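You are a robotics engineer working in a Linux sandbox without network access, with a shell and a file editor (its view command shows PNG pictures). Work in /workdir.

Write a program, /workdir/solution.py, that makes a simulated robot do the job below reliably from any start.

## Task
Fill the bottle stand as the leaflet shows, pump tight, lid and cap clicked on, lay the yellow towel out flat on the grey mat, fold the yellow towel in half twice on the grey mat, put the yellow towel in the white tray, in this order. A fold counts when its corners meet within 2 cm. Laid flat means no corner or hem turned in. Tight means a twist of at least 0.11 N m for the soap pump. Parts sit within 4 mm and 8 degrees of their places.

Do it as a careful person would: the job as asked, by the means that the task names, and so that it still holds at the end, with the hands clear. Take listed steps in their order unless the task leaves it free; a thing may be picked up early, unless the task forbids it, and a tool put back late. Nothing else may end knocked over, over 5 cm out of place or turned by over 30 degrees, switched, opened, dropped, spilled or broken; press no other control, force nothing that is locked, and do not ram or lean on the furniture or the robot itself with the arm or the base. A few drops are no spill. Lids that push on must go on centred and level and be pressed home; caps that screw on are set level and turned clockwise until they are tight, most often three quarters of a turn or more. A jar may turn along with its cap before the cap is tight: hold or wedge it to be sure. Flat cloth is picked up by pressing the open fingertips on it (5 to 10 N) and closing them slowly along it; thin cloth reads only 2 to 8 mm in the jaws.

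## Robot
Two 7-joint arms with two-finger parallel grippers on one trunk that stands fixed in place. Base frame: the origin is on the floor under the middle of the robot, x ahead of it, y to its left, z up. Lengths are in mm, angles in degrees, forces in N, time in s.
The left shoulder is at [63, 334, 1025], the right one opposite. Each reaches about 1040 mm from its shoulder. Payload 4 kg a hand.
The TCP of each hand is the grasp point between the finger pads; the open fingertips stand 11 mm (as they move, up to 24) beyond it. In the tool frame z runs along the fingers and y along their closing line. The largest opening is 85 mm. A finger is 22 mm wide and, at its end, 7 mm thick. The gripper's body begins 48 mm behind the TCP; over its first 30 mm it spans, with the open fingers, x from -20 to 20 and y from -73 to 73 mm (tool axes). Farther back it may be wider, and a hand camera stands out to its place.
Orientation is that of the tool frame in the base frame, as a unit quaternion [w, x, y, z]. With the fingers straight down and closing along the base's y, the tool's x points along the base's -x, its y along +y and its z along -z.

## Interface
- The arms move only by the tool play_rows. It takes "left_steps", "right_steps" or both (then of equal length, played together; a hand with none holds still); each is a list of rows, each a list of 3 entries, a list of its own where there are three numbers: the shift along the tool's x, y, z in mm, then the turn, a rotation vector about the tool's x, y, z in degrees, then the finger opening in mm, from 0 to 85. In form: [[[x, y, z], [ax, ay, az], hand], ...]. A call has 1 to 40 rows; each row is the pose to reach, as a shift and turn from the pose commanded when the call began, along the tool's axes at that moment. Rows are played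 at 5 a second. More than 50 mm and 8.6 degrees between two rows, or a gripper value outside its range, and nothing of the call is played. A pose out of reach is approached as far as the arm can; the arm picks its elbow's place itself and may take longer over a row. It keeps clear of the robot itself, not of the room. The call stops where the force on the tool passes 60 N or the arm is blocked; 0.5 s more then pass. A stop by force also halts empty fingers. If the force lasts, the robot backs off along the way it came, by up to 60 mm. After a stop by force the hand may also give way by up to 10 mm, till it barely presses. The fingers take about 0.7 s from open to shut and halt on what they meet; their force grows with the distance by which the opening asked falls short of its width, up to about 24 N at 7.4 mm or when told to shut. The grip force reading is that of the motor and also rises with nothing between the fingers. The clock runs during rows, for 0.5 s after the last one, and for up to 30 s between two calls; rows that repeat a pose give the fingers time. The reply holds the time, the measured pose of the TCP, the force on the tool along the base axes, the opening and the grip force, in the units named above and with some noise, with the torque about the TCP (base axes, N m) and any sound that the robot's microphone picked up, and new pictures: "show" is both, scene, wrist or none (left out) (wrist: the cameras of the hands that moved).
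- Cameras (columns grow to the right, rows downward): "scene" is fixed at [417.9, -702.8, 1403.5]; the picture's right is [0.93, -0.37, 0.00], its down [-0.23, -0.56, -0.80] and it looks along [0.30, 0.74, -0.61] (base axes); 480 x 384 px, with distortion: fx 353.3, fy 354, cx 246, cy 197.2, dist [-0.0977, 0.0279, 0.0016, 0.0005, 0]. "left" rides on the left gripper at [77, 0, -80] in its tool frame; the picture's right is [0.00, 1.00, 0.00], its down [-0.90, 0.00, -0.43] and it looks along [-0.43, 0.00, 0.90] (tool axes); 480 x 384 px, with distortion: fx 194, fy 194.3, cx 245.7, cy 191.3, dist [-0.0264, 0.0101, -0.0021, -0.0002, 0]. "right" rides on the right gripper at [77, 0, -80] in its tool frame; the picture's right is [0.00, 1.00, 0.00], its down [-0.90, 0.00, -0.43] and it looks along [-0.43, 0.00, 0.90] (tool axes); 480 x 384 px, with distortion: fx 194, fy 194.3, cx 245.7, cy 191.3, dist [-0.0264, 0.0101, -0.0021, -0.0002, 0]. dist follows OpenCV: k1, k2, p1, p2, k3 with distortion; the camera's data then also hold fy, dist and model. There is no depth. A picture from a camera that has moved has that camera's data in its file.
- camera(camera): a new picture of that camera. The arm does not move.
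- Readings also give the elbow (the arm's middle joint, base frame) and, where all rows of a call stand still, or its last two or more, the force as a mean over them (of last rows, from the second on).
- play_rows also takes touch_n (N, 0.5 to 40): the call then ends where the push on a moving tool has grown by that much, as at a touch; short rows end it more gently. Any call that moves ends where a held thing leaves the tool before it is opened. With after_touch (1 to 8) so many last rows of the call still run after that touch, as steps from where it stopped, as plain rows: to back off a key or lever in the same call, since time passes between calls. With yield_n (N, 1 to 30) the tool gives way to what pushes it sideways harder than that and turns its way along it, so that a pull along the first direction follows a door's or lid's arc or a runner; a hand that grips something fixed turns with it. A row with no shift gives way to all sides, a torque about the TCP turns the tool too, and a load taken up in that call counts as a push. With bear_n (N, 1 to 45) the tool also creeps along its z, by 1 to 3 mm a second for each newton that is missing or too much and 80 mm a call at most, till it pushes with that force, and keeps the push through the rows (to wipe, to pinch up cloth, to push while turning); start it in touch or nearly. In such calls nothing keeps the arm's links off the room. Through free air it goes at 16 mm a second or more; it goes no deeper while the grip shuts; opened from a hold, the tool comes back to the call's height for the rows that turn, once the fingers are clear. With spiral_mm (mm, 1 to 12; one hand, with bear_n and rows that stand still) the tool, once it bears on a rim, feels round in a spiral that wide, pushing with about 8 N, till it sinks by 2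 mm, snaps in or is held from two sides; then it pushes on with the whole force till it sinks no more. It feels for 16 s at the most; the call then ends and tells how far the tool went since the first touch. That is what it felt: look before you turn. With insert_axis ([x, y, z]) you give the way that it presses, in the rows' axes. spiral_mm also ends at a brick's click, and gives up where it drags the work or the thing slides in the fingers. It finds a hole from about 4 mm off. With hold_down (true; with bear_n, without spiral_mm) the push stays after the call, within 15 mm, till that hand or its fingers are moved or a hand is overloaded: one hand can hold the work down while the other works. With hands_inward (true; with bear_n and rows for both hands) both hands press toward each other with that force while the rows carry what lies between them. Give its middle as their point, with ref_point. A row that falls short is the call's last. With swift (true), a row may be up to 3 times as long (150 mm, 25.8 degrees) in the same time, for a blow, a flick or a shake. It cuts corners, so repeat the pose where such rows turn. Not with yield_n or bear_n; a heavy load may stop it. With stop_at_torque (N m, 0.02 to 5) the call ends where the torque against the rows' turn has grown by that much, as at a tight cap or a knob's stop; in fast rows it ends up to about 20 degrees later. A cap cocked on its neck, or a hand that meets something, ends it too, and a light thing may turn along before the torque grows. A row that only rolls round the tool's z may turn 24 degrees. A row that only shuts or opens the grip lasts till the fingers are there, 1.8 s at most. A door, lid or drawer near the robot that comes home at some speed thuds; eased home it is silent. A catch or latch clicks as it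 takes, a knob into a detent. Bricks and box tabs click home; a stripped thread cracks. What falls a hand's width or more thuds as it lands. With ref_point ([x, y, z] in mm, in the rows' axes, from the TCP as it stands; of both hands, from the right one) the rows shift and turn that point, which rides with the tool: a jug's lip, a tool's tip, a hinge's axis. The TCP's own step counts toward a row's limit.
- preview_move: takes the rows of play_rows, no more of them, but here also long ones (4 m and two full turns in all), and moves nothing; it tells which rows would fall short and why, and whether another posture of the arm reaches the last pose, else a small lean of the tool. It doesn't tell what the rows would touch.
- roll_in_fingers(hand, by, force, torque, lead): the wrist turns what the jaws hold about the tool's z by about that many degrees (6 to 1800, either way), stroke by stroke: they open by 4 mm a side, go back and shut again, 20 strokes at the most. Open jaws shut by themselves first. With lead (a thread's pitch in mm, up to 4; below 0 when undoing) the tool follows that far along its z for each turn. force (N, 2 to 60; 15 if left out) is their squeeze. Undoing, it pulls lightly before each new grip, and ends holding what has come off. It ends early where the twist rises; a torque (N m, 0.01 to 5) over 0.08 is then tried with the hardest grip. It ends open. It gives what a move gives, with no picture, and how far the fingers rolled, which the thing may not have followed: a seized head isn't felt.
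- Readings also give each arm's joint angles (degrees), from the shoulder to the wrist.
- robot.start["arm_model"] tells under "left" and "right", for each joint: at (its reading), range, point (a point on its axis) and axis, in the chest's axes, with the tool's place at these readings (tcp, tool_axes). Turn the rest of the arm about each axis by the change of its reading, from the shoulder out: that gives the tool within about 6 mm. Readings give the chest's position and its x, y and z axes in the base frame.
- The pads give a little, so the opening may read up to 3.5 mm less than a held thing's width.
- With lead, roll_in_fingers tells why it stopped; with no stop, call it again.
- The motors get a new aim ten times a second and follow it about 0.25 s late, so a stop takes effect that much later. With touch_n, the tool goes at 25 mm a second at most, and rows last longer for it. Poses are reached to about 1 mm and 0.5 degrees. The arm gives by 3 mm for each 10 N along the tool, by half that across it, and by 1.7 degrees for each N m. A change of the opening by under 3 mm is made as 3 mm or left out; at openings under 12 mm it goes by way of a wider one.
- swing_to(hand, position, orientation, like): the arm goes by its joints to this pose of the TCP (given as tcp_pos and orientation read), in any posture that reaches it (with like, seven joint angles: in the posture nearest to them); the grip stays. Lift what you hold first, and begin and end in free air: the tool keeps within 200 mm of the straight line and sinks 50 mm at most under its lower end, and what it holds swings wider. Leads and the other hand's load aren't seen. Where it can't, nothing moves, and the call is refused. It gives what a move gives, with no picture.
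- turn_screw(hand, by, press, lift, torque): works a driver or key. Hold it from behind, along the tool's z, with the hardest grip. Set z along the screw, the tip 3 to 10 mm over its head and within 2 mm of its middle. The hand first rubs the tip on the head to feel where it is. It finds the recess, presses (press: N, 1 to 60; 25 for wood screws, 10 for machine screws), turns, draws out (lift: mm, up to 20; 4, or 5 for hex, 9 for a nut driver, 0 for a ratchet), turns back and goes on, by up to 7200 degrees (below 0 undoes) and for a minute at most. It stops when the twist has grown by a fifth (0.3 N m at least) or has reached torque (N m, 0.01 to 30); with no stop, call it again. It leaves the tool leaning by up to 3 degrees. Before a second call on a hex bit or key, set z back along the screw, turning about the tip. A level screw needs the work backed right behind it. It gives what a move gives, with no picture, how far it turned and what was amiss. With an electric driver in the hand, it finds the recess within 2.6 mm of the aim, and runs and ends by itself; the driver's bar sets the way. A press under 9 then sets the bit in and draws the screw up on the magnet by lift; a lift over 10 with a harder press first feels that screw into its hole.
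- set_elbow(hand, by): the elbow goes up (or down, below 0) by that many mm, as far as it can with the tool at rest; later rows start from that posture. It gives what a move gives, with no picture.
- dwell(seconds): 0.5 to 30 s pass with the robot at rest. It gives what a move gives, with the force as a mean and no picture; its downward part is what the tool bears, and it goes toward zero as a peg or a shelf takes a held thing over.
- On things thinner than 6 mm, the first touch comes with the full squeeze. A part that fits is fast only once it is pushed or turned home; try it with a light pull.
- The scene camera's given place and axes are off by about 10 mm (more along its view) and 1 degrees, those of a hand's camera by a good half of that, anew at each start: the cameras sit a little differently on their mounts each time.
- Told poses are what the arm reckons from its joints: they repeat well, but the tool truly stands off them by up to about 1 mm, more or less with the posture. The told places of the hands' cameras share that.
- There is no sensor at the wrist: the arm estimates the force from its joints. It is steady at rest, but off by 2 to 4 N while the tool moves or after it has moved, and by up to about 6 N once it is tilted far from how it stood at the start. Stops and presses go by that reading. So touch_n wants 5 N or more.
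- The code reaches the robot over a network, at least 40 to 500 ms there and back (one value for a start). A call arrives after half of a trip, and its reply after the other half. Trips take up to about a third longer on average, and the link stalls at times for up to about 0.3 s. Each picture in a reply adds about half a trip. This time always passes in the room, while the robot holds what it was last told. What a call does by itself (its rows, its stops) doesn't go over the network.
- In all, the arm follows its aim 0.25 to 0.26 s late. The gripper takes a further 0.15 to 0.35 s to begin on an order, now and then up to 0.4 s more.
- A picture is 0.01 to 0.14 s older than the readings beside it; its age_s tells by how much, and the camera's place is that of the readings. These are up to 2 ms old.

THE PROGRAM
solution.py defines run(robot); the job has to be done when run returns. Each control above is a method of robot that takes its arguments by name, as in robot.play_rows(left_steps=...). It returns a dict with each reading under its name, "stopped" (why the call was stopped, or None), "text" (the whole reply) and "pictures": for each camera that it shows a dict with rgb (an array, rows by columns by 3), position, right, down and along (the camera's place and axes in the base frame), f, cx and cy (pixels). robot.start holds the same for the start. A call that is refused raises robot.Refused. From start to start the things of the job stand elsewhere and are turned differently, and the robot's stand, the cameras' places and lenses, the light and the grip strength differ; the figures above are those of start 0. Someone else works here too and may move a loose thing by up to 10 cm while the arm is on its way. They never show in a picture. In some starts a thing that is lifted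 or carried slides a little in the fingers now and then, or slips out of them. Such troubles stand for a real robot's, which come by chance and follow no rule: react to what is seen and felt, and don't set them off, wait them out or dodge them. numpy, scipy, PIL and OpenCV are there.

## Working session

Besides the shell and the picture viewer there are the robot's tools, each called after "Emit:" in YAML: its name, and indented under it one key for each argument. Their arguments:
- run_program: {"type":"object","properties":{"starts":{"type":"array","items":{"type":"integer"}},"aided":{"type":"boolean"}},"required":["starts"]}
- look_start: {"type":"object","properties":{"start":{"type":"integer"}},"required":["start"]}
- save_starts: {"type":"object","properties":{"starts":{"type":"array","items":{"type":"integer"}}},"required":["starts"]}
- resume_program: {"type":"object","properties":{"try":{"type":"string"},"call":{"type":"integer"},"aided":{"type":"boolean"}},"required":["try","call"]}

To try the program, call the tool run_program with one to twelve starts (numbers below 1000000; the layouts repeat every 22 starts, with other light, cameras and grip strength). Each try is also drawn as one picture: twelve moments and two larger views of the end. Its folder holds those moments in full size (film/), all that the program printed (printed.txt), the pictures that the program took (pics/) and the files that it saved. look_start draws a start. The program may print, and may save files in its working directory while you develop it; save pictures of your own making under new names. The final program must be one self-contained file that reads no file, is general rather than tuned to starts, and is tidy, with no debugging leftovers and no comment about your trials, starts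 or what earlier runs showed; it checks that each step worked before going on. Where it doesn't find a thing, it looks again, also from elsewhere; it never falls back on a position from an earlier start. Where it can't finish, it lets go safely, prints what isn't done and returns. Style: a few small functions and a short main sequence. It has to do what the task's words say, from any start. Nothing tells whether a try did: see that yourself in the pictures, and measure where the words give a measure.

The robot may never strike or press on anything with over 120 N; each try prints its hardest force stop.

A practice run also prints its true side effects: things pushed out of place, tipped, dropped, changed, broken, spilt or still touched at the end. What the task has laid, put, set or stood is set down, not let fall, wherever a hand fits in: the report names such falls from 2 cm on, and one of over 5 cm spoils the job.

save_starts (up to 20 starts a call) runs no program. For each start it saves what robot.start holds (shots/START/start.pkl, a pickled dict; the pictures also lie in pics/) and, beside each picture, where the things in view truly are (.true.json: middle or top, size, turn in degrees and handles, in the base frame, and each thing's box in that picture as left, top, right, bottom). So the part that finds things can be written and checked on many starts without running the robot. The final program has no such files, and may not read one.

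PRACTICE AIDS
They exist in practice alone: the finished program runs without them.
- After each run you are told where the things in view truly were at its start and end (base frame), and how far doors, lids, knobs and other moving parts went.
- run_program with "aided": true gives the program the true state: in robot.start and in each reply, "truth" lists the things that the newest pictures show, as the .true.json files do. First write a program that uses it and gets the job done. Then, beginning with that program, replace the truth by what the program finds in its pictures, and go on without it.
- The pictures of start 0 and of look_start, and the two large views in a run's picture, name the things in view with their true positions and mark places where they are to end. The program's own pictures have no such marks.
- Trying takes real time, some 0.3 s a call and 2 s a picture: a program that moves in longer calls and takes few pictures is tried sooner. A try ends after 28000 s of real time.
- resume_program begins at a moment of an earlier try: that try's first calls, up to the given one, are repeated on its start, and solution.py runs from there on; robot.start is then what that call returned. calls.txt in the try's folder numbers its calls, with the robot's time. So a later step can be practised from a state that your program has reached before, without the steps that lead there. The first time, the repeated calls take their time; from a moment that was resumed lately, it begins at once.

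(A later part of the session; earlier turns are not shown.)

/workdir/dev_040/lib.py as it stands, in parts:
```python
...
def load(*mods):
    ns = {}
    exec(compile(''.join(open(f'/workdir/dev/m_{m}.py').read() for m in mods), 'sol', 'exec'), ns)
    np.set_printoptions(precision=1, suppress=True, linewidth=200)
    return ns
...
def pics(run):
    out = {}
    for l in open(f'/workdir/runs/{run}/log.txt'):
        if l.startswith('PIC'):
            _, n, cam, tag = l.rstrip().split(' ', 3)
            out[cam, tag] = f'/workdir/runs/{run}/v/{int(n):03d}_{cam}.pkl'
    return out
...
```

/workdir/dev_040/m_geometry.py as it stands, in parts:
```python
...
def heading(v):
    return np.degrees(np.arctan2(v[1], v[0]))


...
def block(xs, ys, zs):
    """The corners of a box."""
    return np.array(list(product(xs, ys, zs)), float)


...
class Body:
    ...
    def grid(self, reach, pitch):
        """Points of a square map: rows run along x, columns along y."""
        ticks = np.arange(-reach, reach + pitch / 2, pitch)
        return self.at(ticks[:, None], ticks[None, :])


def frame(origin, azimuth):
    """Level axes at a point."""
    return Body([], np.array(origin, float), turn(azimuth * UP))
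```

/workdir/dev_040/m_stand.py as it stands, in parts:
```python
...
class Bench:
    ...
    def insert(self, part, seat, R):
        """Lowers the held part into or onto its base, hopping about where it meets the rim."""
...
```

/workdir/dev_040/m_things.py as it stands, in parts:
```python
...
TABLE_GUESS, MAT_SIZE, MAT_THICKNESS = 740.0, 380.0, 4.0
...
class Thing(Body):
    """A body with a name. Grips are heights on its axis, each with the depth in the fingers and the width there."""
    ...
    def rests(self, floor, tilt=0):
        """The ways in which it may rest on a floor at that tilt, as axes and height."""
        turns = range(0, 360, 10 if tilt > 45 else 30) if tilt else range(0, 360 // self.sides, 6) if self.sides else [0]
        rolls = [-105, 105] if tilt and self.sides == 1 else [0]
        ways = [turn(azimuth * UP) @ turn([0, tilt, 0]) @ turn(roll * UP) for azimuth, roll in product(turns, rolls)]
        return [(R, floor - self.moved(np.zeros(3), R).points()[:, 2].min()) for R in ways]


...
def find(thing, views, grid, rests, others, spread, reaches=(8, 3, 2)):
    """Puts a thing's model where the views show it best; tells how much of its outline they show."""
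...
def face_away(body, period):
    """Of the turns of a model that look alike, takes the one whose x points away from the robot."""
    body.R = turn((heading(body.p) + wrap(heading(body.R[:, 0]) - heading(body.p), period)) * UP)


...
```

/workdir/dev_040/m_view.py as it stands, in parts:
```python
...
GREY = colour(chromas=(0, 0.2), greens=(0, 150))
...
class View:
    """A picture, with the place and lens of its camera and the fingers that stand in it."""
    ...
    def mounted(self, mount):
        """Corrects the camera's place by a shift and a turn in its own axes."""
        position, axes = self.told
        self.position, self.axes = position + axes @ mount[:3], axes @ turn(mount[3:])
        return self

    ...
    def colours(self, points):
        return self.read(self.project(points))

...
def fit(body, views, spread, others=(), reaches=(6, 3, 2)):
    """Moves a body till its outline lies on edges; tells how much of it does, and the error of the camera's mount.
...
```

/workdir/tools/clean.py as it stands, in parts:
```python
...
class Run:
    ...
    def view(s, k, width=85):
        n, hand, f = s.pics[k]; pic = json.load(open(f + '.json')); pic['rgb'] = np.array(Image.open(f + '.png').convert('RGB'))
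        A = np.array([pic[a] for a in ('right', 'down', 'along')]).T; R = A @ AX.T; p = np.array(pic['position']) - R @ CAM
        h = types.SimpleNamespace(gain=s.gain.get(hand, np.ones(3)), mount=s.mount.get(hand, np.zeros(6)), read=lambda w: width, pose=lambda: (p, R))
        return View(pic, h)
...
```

```bash
cd /workdir; cat runs/040_start230/calls.txt | cut -c1-150; ls runs/040_start230/pics; grep -n "mat's edges" -B48 -A32 dev/m_view.py; cat tools/clean.py | head -40
```

```text
1 8.9 s swing_to
2 16.9 s swing_to
3 21.2 s play_rows
4 21.5 s camera
5 24.2 s play_rows
6 24.5 s camera
7 28.2 s play_rows
8 28.5 s camera
9 30.9 s play_rows
10 31.2 s camera
11 36.1 s play_rows
12 36.3 s camera
13 38.4 s play_rows
14 41.9 s play_rows
000_left.json
000_left.png
000_right.json
000_right.png
000_scene.json
000_scene.png
006_right.json
006_right.png
009_right.json
009_right.png
011_right.json
011_right.png
014_right.json
014_right.png
017_right.json
017_right.png
import sys, glob, json, cv2, numpy as np, types
sys.path.insert(0, '/workdir/dev')
from lib import *
from PIL import Image
ns = load('geometry', 'motion', 'view', 'things', 'stand', 'towel'); ns['log'] = lambda *a: None
for k in 'seen before half quarter tray pass'.split(): ns['report_'+k]=lambda *a: None
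globals().update({k: v for k, v in ns.items() if not k.startswith('__')})
CAM = np.array([77, 0, -80.]); AX = np.array([[0, 1, 0], [-0.9026, 0, -0.4305], [-0.4305, 0, 0.9026]]).T
class Run:
    def __init__(s, name):
        s.dir = f'/workdir/runs/{name}'; s.name = name; s.layout = int(name.split('start')[1]) % 22
        s.pics = [(int(f.split('/')[-1].split('_')[0]), f.split('_')[-1][:-5], f[:-5]) for f in sorted(glob.glob(s.dir + '/pics/*.json'), key=lambda f: int(f.split('/')[-1].split('_')[0]))]
        s.pics = [p for p in s.pics if p[0]]
        s.cams = [(int(l.split()[0]), float(l.split()[1])) for l in open(s.dir + '/calls.txt') if 'camera' in l]
        s.T = shot(s.layout)[1]; m = s.T['grey mat']
        s.mat = Thing('grey mat', [(block((-190, 190), (-190, 190), (-4, 0)), GREY)], sides=4); s.mat.p = np.array(m['top'], float); s.mat.R = turn(m['yaw'] * UP); face_away(s.mat, 90)
        s.mount, s.gain = {}, {}
        f = s.dir + '/calib.pkl'
        if os.path.exists(f): s.mount, s.gain, s.mat.p, s.mat.R = pk(f); return
        for hand in ('right', 'left'):
            ks = [k for k, p in enumerate(s.pics) if p[1] == hand][:5]
            if not ks or ks[-1] > 12: continue
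            views = [s.view(k) for k in ks]
            s.gain[hand] = MAT_GREY / np.median([v.colours(s.mat.grid(120, 30)) for v in views], (0, 1, 2))
            views = [s.view(k) for k in ks]
            seen, s.mount[hand] = fit(s.mat, views, [10, 10, 0.01, 0.01, 0.01, 1, 6, 6, 6, .6, .6, .6], reaches=(20, 8, 3, 2))
        pickle.dump((s.mount, s.gain, s.mat.p, s.mat.R), open(f, 'wb'))
    def view(s, k, width=85):
        n, hand, f = s.pics[k]; pic = json.load(open(f + '.json')); pic['rgb'] = np.array(Image.open(f + '.png').convert('RGB'))
        A = np.array([pic[a] for a in ('right', 'down', 'along')]).T; R = A @ AX.T; p = np.array(pic['position']) - R @ CAM
        h = types.SimpleNamespace(gain=s.gain.get(hand, np.ones(3)), mount=s.mount.get(hand, np.zeros(6)), read=lambda w: width, pose=lambda: (p, R))
        return View(pic, h)
    def list(s, a=0, b=None):
        for k in range(len(s.pics))[a:b]:
            v = s.view(k); d = v.axes[:, 2]
            print(k, s.pics[k][:2], s.cams[k], v.position.round())
def sheet(ims, cols, out):
    ims = list(ims)
    while len(ims) % cols: ims.append(np.zeros_like(ims[0]))
    cv2.imwrite(out, np.vstack([np.hstack(ims[r:r + cols]) for r in range(0, len(ims), cols)]))
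```

```bash
cd /workdir; cat dev/m_motion.py | sed -n 1,225p; grep -n "def bring" -A40 dev/m_stand.py
```

```text
# ---------------------------------------------------------------- arms

UPPER_ARM, FOREARM, WRIST = 420.8, 314.4, 309.5


def tip_length(opening):
    """How far the fingertips stand beyond the TCP."""
    return np.sqrt(57.15 ** 2 - (opening / 2 - 5.5) ** 2) - 32.6


@lru_cache(None)
def finger_shape(opening):
    """Points on the outside of one finger and of its knuckle, in tool axes."""
    y, tip, shut = opening / 2, tip_length(opening), 1 - opening / 85
    finger = chain([(11, y, tip - 40), (11, y, tip), (11, y + 7, tip), (11, y + 13, tip - 40)], 5)
    knuckle = chain([(19, 0, -48), (19, 12, -48), (19, y + 2, tip - 44), (11, y + 13, tip - 37), (14, y + 33, tip - 48),
                     (14, 73 - 8 * shut, 24 * shut - 87), (20, 38, -95)], 4)
    return [np.concatenate([part * (x, 1, 1) for x in (-1, 0, 1)]) for part in (finger, knuckle)]


@lru_cache(None)
def hand_shape(opening):
    """Points on the outside of the gripper and its camera, in tool axes."""
    parts = [part * (1, side, 1) for part in finger_shape(opening) for side in (-1, 1)]
    for spans in (((-55, -30), (-18, 18), (-115, -78)), ((60, 97), (-20, 20), (-115, -80)), ((35, 80), (-45, 45), (-160, -130))):
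        parts.append(block(*(np.linspace(*span, 4) for span in spans)))
    return np.concatenate([*parts, drum((38, -78), (42, -120), (46, -170), (46, -220), (55, -WRIST), step=30)])


@lru_cache(None)
def finger_solids(opening):
    return [Solid(part * (1, side, 1)) for part in finger_shape(opening) for side in (-1, 1)]


def hand_points(p, R, opening):
    return p + hand_shape(round(opening)) @ R.T


def insist(stop):
    """Makes trouble of a move that stopped."""
    if stop:
        raise (OutOfReach if stop == "out of reach" else Trouble)(f"a move stopped: {stop}")


class Hand:
    """One arm: where its tool is, what it reads and what it can reach."""

    def __init__(self, rig, name):
        self.rig, self.name = rig, name
        start = rig.reply
        model = start["arm_model"][name]
        self.shoulder = start["chest position"] + np.array(model["point"][1]) @ start["chest axes"]
        self.base_sign = np.sign(model["axis"][0][2])
        self.roll_sign = np.sign(np.dot(model["axis"][6], model["tool_axes"][2]))
        self.opening = min(85.0, self.read("width"))
        self.p, self.R = self.pose()
        picture = start["pictures"][name]
        self.camera = (picture["position"] - self.p) @ self.R
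        self.camera_axes = self.R.T @ np.array([picture[axis] for axis in ("right", "down", "along")]).T
        self.mount, self.gain = np.zeros(6), np.ones(3)
        outward = 15 * np.sign(self.shoulder[1])
        self.rest = self.shoulder + 400 * toward(outward) + 10 * UP, aim(outward, 10)

    def read(self, what):
        return np.array(self.rig.reply[f"{self.name}_{what}"], float)[()]

    def pose(self):
        return self.read("tcp_pos"), Rotation.from_quat(np.roll(self.read("orientation"), -1)).as_matrix()

    def bearing(self, point):
        return heading(point - self.shoulder)

    def posture(self, p, R):
        """Stretch, wrist bend, roll of the last joint, roll of forearm plus tool, and the elbow at its highest."""
        wrist = p - WRIST * R[:, 2]
        stretch = norm(wrist - self.shoulder)
        line = (wrist - self.shoulder) / stretch
        along = min(UPPER_ARM, (stretch ** 2 + UPPER_ARM ** 2 - FOREARM ** 2) / (2 * stretch))
        side = unit([-line[1], line[0], 0])
        elbow = self.shoulder + along * line + np.sqrt(UPPER_ARM ** 2 - along ** 2) * unit(UP - line[2] * line)
        fore = unit(wrist - elbow)
        hinge = cross(fore, R[:, 2])
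        hinge = hinge * np.sign(hinge @ side) + 0.15 * side
        carried = swing_between(fore, R[:, 2]) @ side
        last, whole = (np.degrees(np.arctan2(-v @ R[:, 0], -v @ R[:, 1])) for v in (hinge, carried))
        return stretch, angle_between(fore, R[:, 2]), last, whole, elbow

    def ease(self, p, R, least_bend=0.0):
        """Room to the nearest limit of the arm: 1 is comfortable, under 0 out of reach."""
        stretch, bend, last, whole, _ = self.posture(p, R)
        return min((731 - stretch) / 40, (stretch - 300) / 40, (114 - bend) / 15, 1 + (bend - least_bend) / 20,
                   (170 - max(abs(last), abs(whole))) / 30, 1.0)

    def twisted(self):
        joints = self.read("joint angles")
        return joints[5] < 5 or abs(joints[4]) > 110

    def within_reach(self, p, R):
        """The axes, leant away from the shoulder as far as a stretched arm needs."""
        for tilt in range(0, 60, 2):
            leant = lean(self.bearing(p), tilt) @ R
            if norm(p - WRIST * leant[:, 2] - self.shoulder) < 724:
                break
        return leant

    def spine(self, p, R):
        """Points along the middle of the arm."""
        return chain([self.shoulder, self.posture(p, R)[4], p - WRIST * R[:, 2], p - 150 * R[:, 2]], 8)

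    def line(self, start, end):
        """The straight way between two poses, rolling the way round that the last joint allows, and its turn."""
        (p0, R0), (p1, R1) = start[:2], end[:2]
        tip = turn_of(swing_between(R0[:, 2], R1[:, 2]))
        roll = turn_of((turn(tip) @ R0).T @ R1)[2]

        def at(share):
            return p0 + (p1 - p0) * share, turn(tip * share) @ R0 @ turn(roll * share * UP)

        if abs(roll) + norm(tip) > 20:
            rolls = [self.posture(*at(share))[3] for share in np.linspace(0, 1, 9)]
            roll -= 360 * np.round(np.unwrap(rolls, period=360)[-1] / 360)
        return at, np.hypot(roll, norm(tip))


class Rig:
    """The robot, with its newest readings and moves in the base frame."""

    def __init__(self, robot):
        self.robot, self.reply, self.snaps = robot, robot.start, 0
        self.hands = self.left, self.right = Hand(self, "left"), Hand(self, "right")

    def other(self, hand):
        return self.right if hand is self.left else self.left

    def nearest(self, point):
        return min(self.hands, key=lambda hand: norm(hand.shoulder - point))

    def play(self, tracks, **options):
        """Plays {hand: [(place, axes, opening), ...]}; tells why it stopped, or None."""
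        for first in range(0, max(1, len(next(iter(tracks.values()))) - 1), 39):
            rows = {h.name + "_steps": [[((p - h.p) @ h.R).tolist(), turn_of(h.R.T @ R).tolist(), float(g)]
                                        for p, R, g in track[first:first + 40]] for h, track in tracks.items()}
            try:
                self.reply = self.robot.play_rows(**rows, **options)
            except self.robot.Refused as refusal:
                raise Trouble(f"a move was refused: {refusal}") from refusal
            self.snaps += "snap" in self.reply["text"]
            stop = self.reply["stopped"] or ("out of reach" if "short by" in self.reply["text"] else None)
            for hand, track in tracks.items():
                hand.p, hand.R, hand.opening = *hand.pose(), track[first:first + 40][-1][2]
            if stop:
                return stop
        return None

    def tracks(self, ways, step, swing):
        """Rows through {hand: [(place, axes, opening), ...]}; None keeps a value."""
        tracks = {hand: [(hand.p, hand.R, hand.opening)] for hand in ways}
        for goals in zip(*ways.values()):
            legs, count = {}, 1
            for hand, goal in zip(ways, goals):
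                last = tracks[hand][-1]
                goal = [old if new is None else new for new, old in zip(goal, last)]
                at, turned = hand.line(last, goal)
                legs[hand] = at, goal[2]
                count = max(count, int(np.ceil(max(norm(goal[0] - last[0]) / step, turned / swing))))
            for hand, (at, opening) in legs.items():
                tracks[hand] += [(*at(k / count), opening) for k in range(1, count + 1)]
        return {hand: track[1:] for hand, track in tracks.items()}

    def follow(self, ways, step=40.0, swing=7.0, **options):
        """Moves through way points; any stop is trouble."""
        insist(self.play(self.tracks(ways, step, swing), **options))

    def go(self, hand, p=None, R=None, opening=None, **options):
        self.follow({hand: [(p, R, opening)]}, **options)

    def travel(self, goals, height):
        """Takes {hand: (place, axes, opening)} there through free air at a safe height, and lets the arms settle."""
        ways = {}
        for hand, (p, R, opening) in goals.items():
            rise, over = at_height(hand.p, max(hand.p[2], height)), at_height(p, max(p[2], height))
            ways[hand] = [(rise, hand.R, None), (over, R, opening), (p, R, None), (p, R, None)]
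        tracks = {hand: [(p, hand.within_reach(p, R), g) for p, R, g in track[:-2]] + track[-2:]
                  for hand, track in self.tracks(ways, 75.0, 15.0).items()}
        insist(self.play(tracks, swift=True))

    def fly(self, hand, p, R, opening, height):
        """Takes an empty hand to a pose through free air; by its joints where the straight way would twist the arm."""
        at = hand.line((at_height(hand.p, max(hand.p[2], height)), hand.R), (at_height(p, max(p[2], height)), R))[0]
        if not hand.twisted() and all(hand.ease(q, hand.within_reach(q, axes), 30) > 0 for q, axes in map(at, np.linspace(0.1, 0.9, 9))):
            with suppress(OutOfReach):
                return self.travel({hand: (p, R, opening)}, height)
        rise, over = (at_height(q, max(q[2], height + 60)) for q in (hand.p, p))
        with suppress(OutOfReach):
            self.go(hand, rise, hand.within_reach(rise, hand.R), opening)
        self.swing(hand, over, hand.within_reach(over, R))
        self.travel({hand: (p, R, opening)}, p[2])

    def feel(self, hand, p, force=6.0):
        """Goes toward a place till the tool touches something; tells how far short it stopped."""
        stop = self.play(self.tracks({hand: [(p, None, None)]}, 5.0, 7.0), touch_n=force)
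        if stop and "as much as was asked" not in stop:
            insist(stop)
        return norm(hand.p - p)

    def press(self, hand, force, rows=4):
        """Bears straight down."""
        self.play({hand: [(hand.p, hand.R, hand.opening)] * rows}, bear_n=force, insert_axis=(-UP @ hand.R).tolist())

    def swing(self, hand, p, R):
        """Goes to a pose by the joints, ending with the elbow up; by way of its rest where there is no other."""
        _, bend, last, _, elbow = hand.posture(p, R)
        upper, wrist = elbow - hand.shoulder, p - WRIST * R[:, 2]
        like = [hand.base_sign * heading(upper), angle_between(upper, UP), 0, angle_between(upper, wrist - elbow),
                0, bend, hand.roll_sign * last]
        goal = dict(position=np.asarray(p, float).tolist(), orientation=np.roll(Rotation.from_matrix(R).as_quat(), 1).tolist())
        for attempt in range(4):
            with suppress(self.robot.Refused):
                self.reply = self.robot.swing_to(hand=hand.name, **goal, **({"like": np.array(like).tolist()} if attempt < 3 else {}))
                hand.p, hand.R = hand.pose()
                return
            with suppress(OutOfReach):
                self.go(hand, hand.rest[0] + 50 * attempt * UP, hand.rest[1])
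        raise OutOfReach("the arm finds no way")
410:    def bring(self, part):
411-        """Takes a part to its seat, by way of the mat if need be, till it is seen to sit there."""
412-        self.inspect(self.seats[part].base)
413-        for _ in range(9):
414-            self.inspect(part)
415-            if self.sits(part):
416-                return self.done.add(part)
417-            before = part.p, part.R
418-            grasp, p, R, seat = self.plan(part)
419-            try:
420-                self.pick(part, grasp)
421-                if seat:
422-                    self.insert(part, seat, R)
423-                else:
424-                    self.set_down(part, p, R)
425-            except Trouble as trouble:
426-                print(f"Trying again: {trouble}.")
427-                log('TROUBLE', trouble)
428-                part.p, part.R = before
429-                with suppress(Trouble):
430-                    self.park(part, before[1])
431-                part.p = None
432-                self.survey()
433-        raise Trouble(f"the {part.name} does not get to its place")
434-
435-    def press_home(self, part, snaps):
436-        """Presses a lid or cap with the shut fingers, harder and harder till more than that many snaps have been heard."""
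437-        hand, rig = self.hand, self.rig
438-        top = part.at(0, 0, part.local(part.points())[:, 2].max())
439-        poses = [(top - tip_length(0) * R[:, 2], R)
440-                 for R in (aim(azimuth, tilt) for azimuth in range(0, 360, 15) for tilt in (0, 5, 10, 20))]
441-        p, R = max(poses, key=lambda pose: self.rate(*pose, 0, 30, self.obstacles(part, self.seats[part].base)))
442-        rig.fly(hand, p + 20 * UP, hand.within_reach(p + 20 * UP, R), 0, self.table + HEADROOM + 30)
443-        rig.go(hand, p + 8 * UP, R)
444-        rig.feel(hand, p - 8 * UP)
445-        log('TOP', part.name, (hand.p + tip_length(0) * hand.R[:, 2])[2] - self.table - 6, hand.read('ft_force'), R[:, 2])
446-        for force in (16, 24, 32, 42):
447-            rig.press(hand, force, 6)
448-            log('TOP', force, rig.snaps - snaps, (hand.p + tip_length(0) * hand.R[:, 2])[2] - self.table - 6, hand.read('ft_force'))
449-            if rig.snaps > snaps:
450-                break
```

```bash
cd /workdir; grep -n "def calibrate" -A26 dev/m_*.py | cut -d- -f3-; grep -n "def find_mat" -A22 dev/m_*.py | cut -d- -f3-; grep -n "^def fit" -A48 dev/m_view.py | cut -d- -f2-; grep -n "def look" -A22 dev/m_view.py | cut -d- -f2-; python3 - <<'E'
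import cv2,glob,numpy as np
fs=['000_scene']+[f.split('/')[-1][:-4] for f in sorted(glob.glob('runs/040_start230/pics/0*_right.png'))[1:]]
ims=[cv2.imread(f'runs/040_start230/pics/{f}.png') for f in fs]
cv2.imwrite('viz/s230.png',np.vstack([np.hstack(ims[:3]),np.hstack(ims[3:6])]))
E
```

```text
dev/m_things.py:97:def calibrate(hand, mat):
    """Finds how a hand's camera sits and tints, and where the mat lies, from the mat's edges and a touch on it."""
    rig, floor, bearing = hand.rig, mat.p[2] + HEADROOM, hand.bearing(mat.p)
    corner = min((mat.at(a, b) for a, b in product((-140, 140), repeat=2)), key=lambda p: norm(p - hand.shoulder))
    views = [look(hand, target, bearing + azimuth, aside, above, floor) for target, azimuth, aside, above in (
        (mat.p, 0, 110, 380), (mat.p, 45, 140, 340), (mat.p, -45, 140, 340), (corner, -100, 20, 270), (corner, 100, 20, 270))]
    tint = MAT_GREY / np.median([view.colours(mat.grid(120, 30)) for view in views], (0, 1, 2))
    hand.gain = hand.gain * tint
    for view in views:
        view.rgb *= tint
    mount = [6, 6, 6, 0.6, 0.6, 0.6]
    seen, hand.mount = fit(mat, views, [20, 20, 10, 0.01, 0.01, 3, *mount], reaches=(20, 8, 3, 2))
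    if seen < 0.45:
        raise Trouble("the mat's edges are not to be seen")
    spot_on_mat = (corner + mat.p) / 2 + tip_length(0) * UP
    rig.fly(hand, spot_on_mat + 16 * UP, aim(hand.bearing(corner)), 0, floor)
    rig.feel(hand, spot_on_mat - 16 * UP)
    log('TOUCH', hand.pose()[0][2] - tip_length(0), hand.read('ft_force'), mat.p)
    mat.p = at_height(mat.p, hand.pose()[0][2] - tip_length(0))
    rig.go(hand, spot_on_mat + 40 * UP)
    hand.mount = fit(mat, views, [5, 5, 0.01, 0.01, 0.01, 1, *mount], reaches=(8, 3, 2))[1]
    return views
dev/m_things.py:83:def find_mat(rig):
    """The grey mat, roughly."""
    half = MAT_SIZE / 2
    mat = Thing("grey mat", [(block((-half, half), (-half, half), (-MAT_THICKNESS, 0)), GREY)], sides=4)
    views = [View(picture, getattr(rig, name, None)) for name, picture in rig.robot.start["pictures"].items()]
    for hand, side in product(rig.hands, (0, 50, -50)):
        grid = frame((600, 0, 0), 0).grid(1000, 8.0)
        if find(mat, views, grid, mat.rests(TABLE_GUESS), [], [20, 20, 0.01, 0.01, 0.01, 5], (14, 8)) > 0.1:
            face_away(mat, 90)
            return mat
        views.append(look(hand, at_height(hand.shoulder + 620 * toward(side), TABLE_GUESS), side, 150, 420, TABLE_GUESS + 250))
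    raise Trouble("the grey mat is not to be seen")


def calibrate(hand, mat):
    """Finds how a hand's camera sits and tints, and where the mat lies, from the mat's edges and a touch on it."""
    rig, floor, bearing = hand.rig, mat.p[2] + HEADROOM, hand.bearing(mat.p)
    corner = min((mat.at(a, b) for a, b in product((-140, 140), repeat=2)), key=lambda p: norm(p - hand.shoulder))
    views = [look(hand, target, bearing + azimuth, aside, above, floor) for target, azimuth, aside, above in (
        (mat.p, 0, 110, 380), (mat.p, 45, 140, 340), (mat.p, -45, 140, 340), (corner, -100, 20, 270), (corner, 100, 20, 270))]
    tint = MAT_GREY / np.median([view.colours(mat.grid(120, 30)) for view in views], (0, 1, 2))
    hand.gain = hand.gain * tint
    for view in views:
129:def fit(body, views, spread, others=(), reaches=(6, 3, 2)):
    """Moves a body till its outline lies on edges; tells how much of it does, and the error of the camera's mount.

    The spread tells how far it may be off: shift and turn in the base frame, then, if wanted, those of the mount.
    """
    spread, values = np.array(spread, float), np.zeros(len(spread))
    p, R = body.p, body.R

    def pose(values):
        body.p, body.R = p + values[:3], turn(values[3:6]) @ R
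        for view in views if len(values) > 6 else []:
            view.mounted(values[6:])

    def gaps(values):
        pose(values)
        return np.concatenate([[]] + [((view.project(body.place(points[good])) - pixels[good]) * outward[good]).sum(1)
                                      for view, points, pixels, outward, good in edges])

    for reach in reaches:
        edges = []
        for view, solid in product(views, body.solids):
            points, tangents = outline(body, solid, view, others)
            if len(points):
                edges.append((view, points, *find_edges(view, body.place(points), tangents @ body.R.T, reach, solid.colour)))
        values = least_squares(lambda v: np.r_[gaps(v), v / spread], values, loss="cauchy", f_scale=max(0.5, reach / 4),
                               x_scale=spread, max_nfev=8).x
    return (abs(gaps(values)) < 1).sum() / max(20, sum(len(points) for _, points, *_ in edges)), values[6:]


def photograph(hand):
    return View(hand.rig.robot.camera(camera=hand.name)["pictures"][hand.name], hand)


def sight(hand, target, eye, floor):
    """A pose above the floor that has the camera at the eye, or as near to it as the arm allows, and the target in view."""
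    bearing, best = hand.bearing(eye), (75, None)
    for pull in range(0, 300, 30):
        place = eye + pull * toward(bearing) * np.sign(450 - norm((eye - hand.shoulder)[:2]))
        for azimuth, tilt in product(bearing + np.arange(-135, 136, 15), range(-10, 55, 6)):
            R = aim(azimuth, tilt)
            p = place - R @ hand.camera
            p[2] += max(0, floor - hand_points(p, R, 85)[:, 2].min())
            right, down, ahead = unit(target - p - R @ hand.camera) @ R @ hand.camera_axes
            cost = (pull / 5 + np.degrees(np.hypot(0.6 * np.arctan2(right, ahead), np.arctan2(down, ahead) + 0.35))
                    + 0.1 * abs(wrap(azimuth - heading(target - eye))) + 0.1 * (p[2] + R[2] @ hand.camera - eye[2]))
            if cost < best[0] and down < 0.1 and hand.ease(p, R, 38) > 0.25:
                best = cost, (p, R)
        if best[0] < pull / 5 + 6:
            break
183:def look(hand, target, azimuth, aside, above, floor):
    """A view of the target that looks toward the azimuth from that far aside and above."""
    p, R = sight(hand, target, target - aside * toward(azimuth) + above * UP, floor)
    with suppress(OutOfReach):
        hand.rig.fly(hand, p, R, 85, floor + 20)
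    return photograph(hand)
```

View /workdir/viz/s230.png

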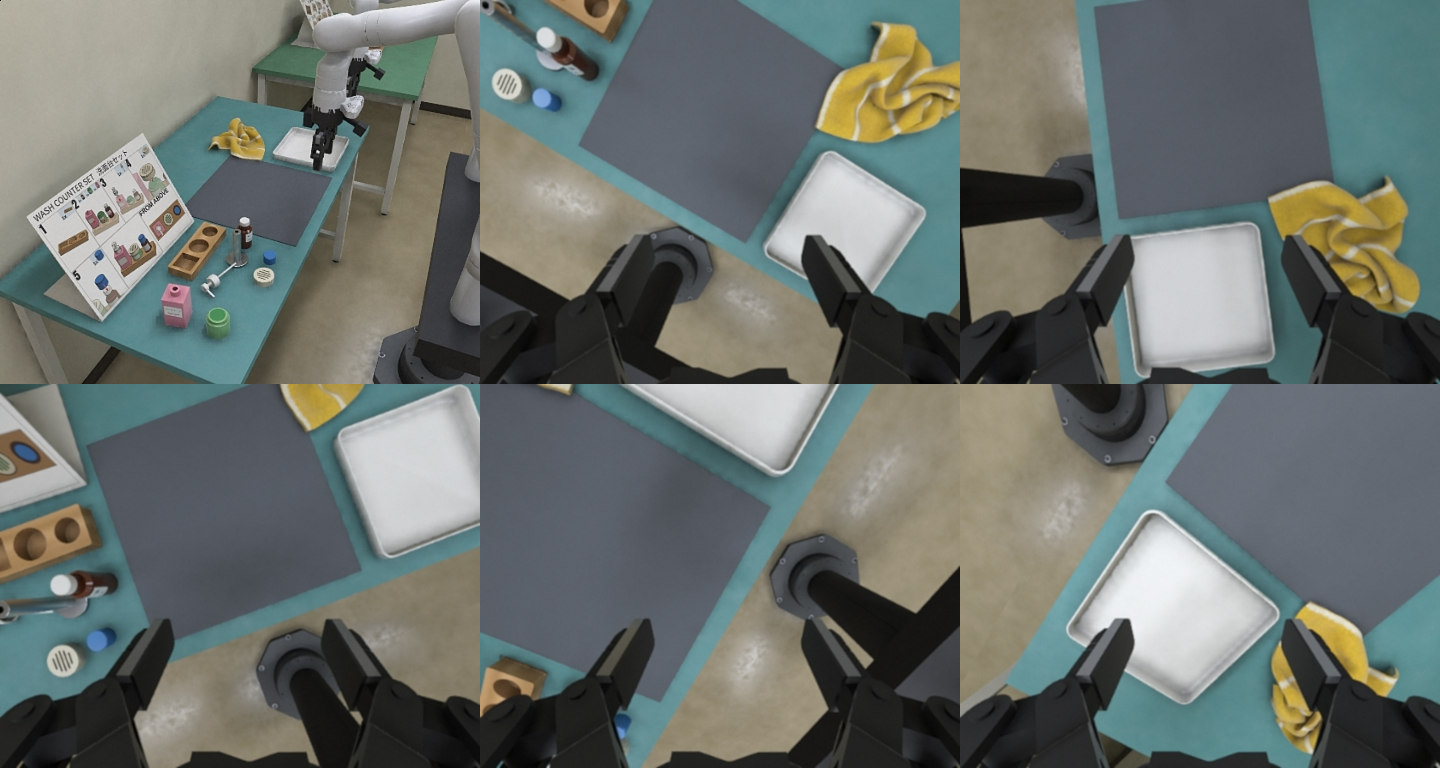

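```bash
cd /workdir; grep -n "def plan" -A42 dev/m_stand.py | cut -d- -f2-; grep -n "def pick" -A22 dev/m_stand.py | cut -d- -f2-;  grep -n "def rate" -A14 dev/m_stand.py | cut -d- -f2-; grep -n "def grasps" -A24 dev/m_stand.py | cut -d- -f2-; grep -n "swing_to" runs/040_start228/calls.txt | head -30 | tr '\n' ';'
```

```text
267:    def plan(self, part):
        """A grasp that takes a part to its seat, or else to a handier pose in the holder or on the mat: grasp, place, axes, seat."""
        holds, own = list(grasps(part)), part.moved(np.zeros(3), np.eye(3))
        goals = [(seat, self.stand.R @ turn(a * UP), (seat is self.rack) * (0.2 + abs(a) / 2000))
                 for seat in [self.seats[part]] + [self.rack] * (part is self.pump and self.holder.p is not None) for a in seat.turns]
        now = self.rates(part, holds, part.p, part.R, 30)
        tube_end = np.array([-83 * UP])
        usable = np.array([number == 0 and not (part is self.pump and own.hides(place + axes @ self.hand.camera, tube_end, 0.0)[0])
                           for place, axes, _, number in holds])
        seated = np.array([np.where(usable, self.rates(part, holds, place_of(seat) + 5 * UP, R, seat.entry + 5), -1)
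                           for seat, R, _ in goals])
        detours = np.array([[detour] for *_, detour in goals])
        direct = np.minimum(now, seated) - detours
        which, hold = np.unravel_index(direct.argmax(), direct.shape)
        seat, R, _ = goals[which]
        best = direct.max(), holds[hold], place_of(seat), R, seat
        if best[0] < 0.35 and not (part is self.pump and part.upright()):
            for place, R in self.stopovers(part, part.R):
                there = self.rates(part, holds, place, R, 30)
                onward = (np.minimum(there, seated) - detours).max() if part.upright() or part is self.pump else 1.0
                score = min(np.minimum(now, there).max(), onward) - 0.2
                if score > best[0]:
                    best = score, holds[np.minimum(now, there).argmax()], place, R, None
        log('PLAN', part.name, f'{best[0]:.2f} direct {direct.max():.2f} now {now.max():.2f} seat {seated[0].max():.2f}', best[4] and best[4].base.name, best[1][3],
            'pick', part.R @ best[1][1][:, 0] * 100, part.R @ best[1][1][:, 2] * 100, 'put', best[3] @ best[1][1][:, 0] * 100, best[3] @ best[1][1][:, 2] * 100)
        if best[0] < -0.15:
            raise Trouble(f"there is no way to take hold of the {part.name}")
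        return best[1:]

    # Handling

    def follow_hand(self, part):
        part.p, part.R = self.hand.p + self.hand.R @ self.hold[0], self.hand.R @ self.hold[1]

    def tool_for(self, p, R):
        """The pose of the tool that has the held part at this one."""
        axes = R @ self.hold[1].T
        return p - axes @ self.hold[0], axes

    def pick(self, part, grasp):
        hand, rig, (place, axes, width, _) = self.hand, self.rig, grasp
        p, R = part.place(place), part.R @ axes
        start = p - RUN_IN * R[:, 2]
306:    def pick(self, part, grasp):
        hand, rig, (place, axes, width, _) = self.hand, self.rig, grasp
        p, R = part.place(place), part.R @ axes
        start = p - RUN_IN * R[:, 2]
        over = start + max(0, part.points()[:, 2].max() + 12 - hand_points(start, R, width + SPARE)[:, 2].min()) * UP
        rig.fly(hand, over, hand.within_reach(over, R), 85, self.table + HEADROOM + 30)
        self.check_unmoved(part, photograph(hand))
        rig.follow({hand: [(q, hand.within_reach(q, R), width + SPARE) for q in (over, over, start, start)]}, step=15)
        rig.go(hand, start, R)
        if rig.feel(hand, p, 8.0) > 3:
            raise Trouble(f"the fingers met something at the {part.name}")
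        rig.go(hand, opening=0)
        log('GRIP', part.name, hand.read('width'), hand.read('grip_force'), hand.read('ft_force'), hand.pose()[0] - p)
        if abs(hand.read("width") - width + 0.5) > 3:
            raise Trouble(f"the fingers missed the {part.name}")
        p, R = hand.p, hand.R
        middle = (part.at(0, 0, place[2]) - p) @ R
        self.hold = (part.p - p) @ R - (0, middle[1], 0), R.T @ part.R

    def carry(self, part, p, R):
        """Takes the held part to a pose, nowhere higher than it must go to clear the table and the other things."""
        hand, obstacles, goal = self.hand, self.obstacles(part), self.tool_for(p, R)

240:    def rate(self, p, R, opening, rise, obstacles):
        """How well the hand gets to a pose from above: 1 is with ease, under 0 not at all."""
        ease = -1 if abs(R[2, 1]) > 0.15 else min(self.hand.ease(q, R, 25) for q in (p, p + rise * UP))
        if ease <= 0:
            return -1.0
        points = hand_points(p, R, opening)
        column = np.concatenate([points - back * R[:, 2] + up * UP
                                 for back, up in ((0, 0), (18, 0), (RUN_IN, 0), (RUN_IN, 25), (RUN_IN, 55))])
        column = column[column[:, 2] < max(points[:, 2].min() + 1, self.table + HEADROOM)]
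        gap = min(body.gap(column) for body in obstacles)
        return min(0.8, 2 * ease, (gap - 1) / 7, (points[:, 2].min() - self.table - 1) / 1.5) - 0.002 * angle_between(R[:, 2], -UP)

252:    def rates(self, part, holds, p, R, rise):
        obstacles = [body for body in self.obstacles(part) if body.gap(p) < 200] + [part.moved(p, R)]
        return np.array([self.rate(p + R @ place, R @ axes, width + SPARE, rise, obstacles) for place, axes, width, _ in holds])

    def stopovers(self, part, R):
        """Poses on the mat, clear of other things and at a handy distance, for a part that has these axes."""
        places = self.mat.grid(88, 22).reshape(-1, 3)
        near = [min(other.gap(place + 20 * UP) for other in self.others(part)) for place in places]
        place = places[np.argmin(abs(norm((places - self.hand.shoulder)[:, :2]) - 600) + 5 * np.maximum(0, 150 - np.array(near))
                                 + 0.3 * norm(places - self.stand.p))]
        for azimuth in range(0, 360, 30):
            axes = turn(azimuth * UP) @ (R if part is self.pump else np.eye(3))
            shape = part.moved(np.zeros(3), axes).points()
            yield place - at_height(shape.mean(0), shape[:, 2].min()), axes

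80:def grasps(part):
    """Ways to hold a part as it rests: place and axes of the tool in the part's axes, width, and which grip it is."""
    if part.upright():
        ways = [aim(azimuth, tilt)
                for azimuth in range(0, 360, 90 if part.sides == 4 else 15) for tilt in (0, 10, 20, 32, -10, -20, -32)]
    else:
        azimuth = wrap(heading(part.R[2]))
        azimuth -= wrap(azimuth, 90) if part.sides == 4 else 0
        ways = [aim(azimuth + 90 + 90 * side, side * tilt)
                for side in (1, -1) for tilt in (0, 15, 30, 45, 52, 60, 68, 80, 90, 100, 115, 130)]
    own = part.moved(np.zeros(3), np.eye(3)).points()
    for (number, (height, depth, width)), R in product(enumerate(part.grips[:1] if part.upright() else part.grips), ways):
        p = height * UP - (tip_length(width) - depth) * R[:, 2]
        if Body(finger_solids(width + 6), p, R).gap(own) > 1:
            yield p, R, width, number


def leaflet(foot, R):
    """The room that the leaflet takes as it leans back from its foot."""
    return Body([Solid(np.r_[block((0, 310), (-230, 230), [-5]), block((142, 310), (-230, 230), [260])])], foot, R)


def gap_between(first, second):
    return min(first.gap(second.points()), second.gap(first.points()))

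1:1 8.5 s swing_to;2:2 16.4 s swing_to;98:98 219.5 s swing_to;154:154 327.2 s swing_to;162:162 346.2 s swing_to;368:368 812.0 s swing_to;383:383 841.8 s swing_to;410:410 909.2 s swing_to;589:589 1322.2 s swing_to;596:596 1334.8 s swing_to;655:655 1486.6 s swing_to;
```

```bash
cd /workdir; grep -n "^GREY\|^MAT_GREY\|MAT_GREY =" dev/m_*.py; grep -n "^def colour" -A16 dev/m_view.py | cut -d- -f2-; grep -n "^def find_edges" -A24 dev/m_view.py | cut -d- -f2-; cat > tools/m230.py <<'E'
import sys; sys.path.insert(0,'/workdir/tools')
from clean import *
r=Run('040_start230'); print('gain',r.gain,'mount',r.mount)
views=[r.view(k) for k in range(5)]
for v in views: print(np.median(v.colours(r.mat.grid(120,30)),(0,1)), GREY(v.colours(r.mat.grid(170,10))).mean())
for off in ((0,0,0),(0,0,-4),(10,10,-4),(-15,10,-4)):
    m=Thing('grey mat', [(block((-190, 190), (-190, 190), (-4, 0)), GREY)], sides=4); m.p=np.array([715,90,744.])+off; m.R=np.eye(3)
    for v in views: v.mounted(np.zeros(6))
    print(off,fit(m,views,[20,20,10,.01,.01,3,6,6,6,.6,.6,.6],reaches=(20,8,3,2)),m.p)
vs=[]
for n in 'scene','left','right':
    f=f'{r.dir}/pics/000_{n}'; pic=json.load(open(f+'.json')); pic['rgb']=np.array(Image.open(f+'.png').convert('RGB'))
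    if n=='scene': vs.append(View(pic,None))
    else:
        r.pics.append((0,n,f)); g=r.gain; r.gain={}; mo=r.mount; r.mount={}; vs.append(r.view(len(r.pics)-1)); r.gain=g; r.mount=mo
m=Thing('grey mat', [(block((-190, 190), (-190, 190), (-4, 0)), GREY)], sides=4)
print(find(m,vs,frame((600,0,0),0).grid(1000,8.0),m.rests(TABLE_GUESS),[],[20,20,.01,.01,.01,5],(14,8)),m.p,heading(m.R[:,0]))
face_away(m,90)
for v in views: v.mounted(np.zeros(6))
print(fit(m,views,[20,20,10,.01,.01,3,6,6,6,.6,.6,.6],reaches=(20,8,3,2)),m.p,heading(m.R[:,0]))
E
timeout 60 python3 tools/m230.py
```

```text
dev/m_view.py:16:GREY = colour(chromas=(0, 0.2), greens=(0, 150))
dev/m_view.py:25:MAT_GREY = np.array([88.0, 90.0, 95.0])
5:def colour(hues=(0, 360), chromas=(0, 9), greens=(0, 999)):
    """A test for pixels, by hue and chroma of red and blue against green, and by the green itself."""
    def test(rgb):
        red, green, blue = np.moveaxis(rgb + 4.0, -1, 0)
        x, y = np.log(red / green), np.log(blue / green)
        chroma = np.hypot(x, y)
        return (((np.degrees(np.arctan2(y, x)) - hues[0]) % 360 <= hues[1] - hues[0])
                & (chroma >= chromas[0]) & (chroma < chromas[1]) & (green > greens[0]) & (green < greens[1]))
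    return test


GREY = colour(chromas=(0, 0.2), greens=(0, 150))
PINK = colour((-15, 40), (0.2, 9), (45, 999))
GREEN = colour((205, 265), (0.2, 9), (45, 999))
BLUE = colour((115, 160), (0.22, 9), (30, 999))
WOOD = colour((260, 320), (0.2, 0.7), (35, 999))
WHITE = colour(chromas=(0, 0.17), greens=(115, 999))
111:def find_edges(view, points, tangents, reach, test):
    """Near each point of an outline, the pixel where the inner colour ends, the outward direction, and whether it does."""
    pixels = view.project(points)
    along = unit(view.project(points + 0.1 * tangents) - pixels)
    outward = np.stack([along[:, 1], -along[:, 0]], -1)
    offsets = np.arange(-reach - 2.5, reach + 2.75, 0.5)
    profile = sum(view.read(pixels[:, None] + offsets[:, None] * outward[:, None] + shift * along[:, None])
                  for shift in (-1, 0, 1)) / 3
    like = test(profile)
    steps = norm(profile[:, 6:-2] - profile[:, 2:-6])
    ends = like[:, 1:-7] & ~like[:, 8:]
    peaks = ends[:, 1:-1] & (steps[:, 1:-1] >= np.maximum(steps[:, :-2], steps[:, 2:]))
    best = (peaks * steps[:, 1:-1] / (1 + (offsets[5:-5] / reach) ** 2)).argmax(1)
    before, peak, after = (steps[np.arange(len(best)), best + k] for k in range(3))
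    offset = offsets[best + 5] + 0.25 * (after - before) / np.maximum(2 * peak - before - after, 1e-6)
    return pixels + offset[:, None] * outward, outward, peaks.any(1)


def fit(body, views, spread, others=(), reaches=(6, 3, 2)):
    """Moves a body till its outline lies on edges; tells how much of it does, and the error of the camera's mount.

    The spread tells how far it may be off: shift and turn in the base frame, then, if wanted, those of the mount.
    """
    spread, values = np.array(spread, float), np.zeros(len(spread))
    p, R = body.p, body.R
gain {'right': array([1. , 1. , 0.9])} mount {'right': array([-0.6,  0.5,  5.2,  0.6, -0. , -0.2])}
[90.6 92.8 97.9] 0.9975510204081632
[84.3 86.5 91.2] 0.996734693877551
[82.3 84.  89.2] 0.9983673469387755
[88.6 90.8 95.9] 0.9991836734693877
[ 99.  101.1 107. ] 0.996734693877551
(0, 0, 0) (np.float64(0.8963855421686747), array([-0.8,  0.1,  6.9,  0.5,  0. , -0.1])) [716.2  89.6 742.1]
(0, 0, -4) (np.float64(0.891566265060241), array([-0.8,  0. ,  7. ,  0.5,  0. , -0.1])) [716.2  89.6 742.1]
(10, 10, -4) (np.float64(0.8939759036144578), array([-0.8,  0. ,  7. ,  0.5,  0. , -0.1])) [716.2  89.6 742. ]
(-15, 10, -4) (np.float64(0.891566265060241), array([-0.8,  0. ,  7. ,  0.5,  0. , -0.1])) [716.2  89.6 742.1]
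0.303125 [717.3  56.8 744. ] 0.196393847639249
(np.float64(0.5371702637889688), array([-0.5,  3.1,  4. ,  0.7, -0.1, -0.5])) [714.9  56.4 745.4] 0.27804422118827343
```

```bash
cd /workdir; sed -n '150,185p' runs/040_start228/calls.txt | tr '\n' ';'; head -5 runs/040_start228/printed.txt; grep -n "def survey" -A26 dev/m_stand.py | cut -d- -f2-; sed -n '/^class Bench/,/def obstacles/p' dev/m_stand.py | head -40; grep -n "def park" -A16 dev/m_stand.py | cut -d- -f2-; grep -n "def tighten" -A14 dev/m_stand.py | cut -d- -f2-
```

```text
150 315.3 s camera;151 319.7 s play_rows;152 319.8 s camera;153 321.4 s play_rows;154 327.2 s swing_to;155 328.8 s play_rows;156 328.9 s camera;157 334.2 s play_rows;158 334.4 s camera;159 338.2 s play_rows;160 338.3 s camera;161 339.8 s play_rows;162 346.2 s swing_to;163 347.7 s play_rows;164 347.9 s camera;165 353.8 s play_rows;166 353.9 s camera;167 357.2 s play_rows;168 357.4 s camera;169 362.5 s play_rows;170 362.7 s camera;171 366.5 s play_rows;172 370.9 s play_rows;173 372.1 s play_rows;174 373.3 s play_rows;175 374.4 s play_rows;176 375.3 s play_rows;177 377.5 s play_rows;178 379.6 s play_rows;179 379.8 s camera;180 382.6 s play_rows;181 382.8 s camera;182 387.2 s play_rows;183 387.3 s camera;184 396.9 s play_rows;185 397.0 s camera;Trying again: a move stopped: stopped in row 6 (left hand): the held thing left the tool; the commanded pose is now the measured one.
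Trying again: the arm finds no way.
Trying again: the arm finds no way.
Trying again: the arm finds no way.
Trying again: the arm finds no way.
191:    def survey(self):
        """Finds all things, looking from more places while one is missing."""
        views, middle = [], self.stand.at(-110, 40)
        for least, places in ((0.5, [(0, 0, 0, 70, 370), (0, 0, 60, 180, 290), (0, 0, -60, 180, 290)]),
                              (0.28, [(0, 160, 0, 40, 300), (0, -160, 0, 40, 300), (80, 0, 0, 20, 300)])):
            views += [self.look(middle + self.stand.R @ (ahead, left, 0), *way) for ahead, left, *way in places]
            before = self.stand.moved(self.stand.p, self.stand.R)
            if not self.confirm(self.stand, views):
                find_stand(self.stand, self.hand, self.mat, views, self.others(self.stand))
            for thing in self.things[1:]:
                if thing in self.done:
                    thing.p, thing.R = self.stand.place(before.local(thing.p)), self.stand.R @ before.R.T @ thing.R
                elif thing is self.holder and self.pump.p is not None and self.pump.upright() and self.pump.p[2] < self.table + 95:
                    thing.p = at_height(self.pump.p, self.table)
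                elif thing.p is None or not self.confirm(thing, views):
                    self.search(thing, views, least)
            if len(self.others()) == len(self.things):
                return

    def inspect(self, thing):
        """Takes a close look at a thing from three sides and finds its front; near its seat, sees to its base too."""
        for _ in range(3):
            if thing.p is not None:
                views = [self.look(thing.points().mean(0), side, 150, 200) for side in (-100, 0, 100)]
                near = thing in self.seats and norm(thing.p - self.seat_of(thing)) < 15
                if self.confirm(thing, views):
                    if near:
class Bench:
    """The bottle stand, the things about it and the hand that works there."""

    def __init__(self, rig, mat, views):
        self.rig, self.mat, self.hold, self.done = rig, mat, None, set()
        self.things = self.stand, self.soap, self.jar, self.gargle, self.cap, self.lid, self.pump, self.holder = make_things()
        find_stand(self.stand, rig.nearest(mat.p), mat, views)
        self.hand = rig.nearest(self.stand.p)
        self.table = mat.p[2] - MAT_THICKNESS
        self.seats = {self.jar: Seat(self.stand, (0, -2.5, 6), 20, 8, [0]),
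                      self.gargle: Seat(self.stand, (0, -69, 6), 20, 8, [0]),
                      self.soap: Seat(self.stand, (0, 65, 6), 20, 8, [0]),
                      self.pump: Seat(self.soap, (0, 0, 94.5), 86, 14, [0]),
                      self.lid: Seat(self.jar, (0, 0, 47), 8, 2.5, [0, 180]),
                      self.cap: Seat(self.gargle, (0, 0, 68), 20, 4, range(0, 360, 15))}
        self.rack = Seat(self.holder, (0, 0, 88), 92, 40, range(-150, 181, 30))

    def seat_of(self, part):
        return place_of(self.seats[part])

    def others(self, *left_out):
        return [thing for thing in self.things if thing.p is not None and thing not in left_out]

    def obstacles(self, *left_out):
397:    def park(self, part, rested):
        """Frees the hand after a mishap; a part that it still holds is put down as it rested before."""
        if self.hold:
            self.rig.play({self.hand: [(self.hand.p, self.hand.R, 0)] * 5})
        if not self.hold or self.hand.read("width") < 2:
            self.let_go()
        elif part is self.pump and rested[2, 2] > 0.9:
            self.insert(part, self.rack, rested)
        else:
            self.sight_slide(part, range(-33, 34, 3) if part.label else [0])
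            hold = [(-self.hold[0] @ self.hold[1], self.hold[1].T, self.hand.read("width"), 0)]
            self.set_down(part, *max(self.stopovers(part, rested), key=lambda pose: self.rates(part, hold, *pose, 30)[0]))

    def bring(self, part):
        """Takes a part to its seat, by way of the mat if need be, till it is seen to sit there."""
        self.inspect(self.seats[part].base)
        for _ in range(9):
514:    def tighten(self):
        """Sets the pump on with its nozzle to the front, where the thread ends too, and screws it down till its collar slips."""
        self.bring(self.pump)
        left = THREAD + 0.75 * SLIP
        for attempt in range(14):
            turned, lag = self.turn_pump(-max(left, SLIP), 1 + attempt / 2)
            left += turned + lag
            if lag > 0.4 * SLIP and self.pump.p[2] < self.seat_of(self.pump)[2] - 4:
                return
        raise Trouble("the pump does not get tight")
```

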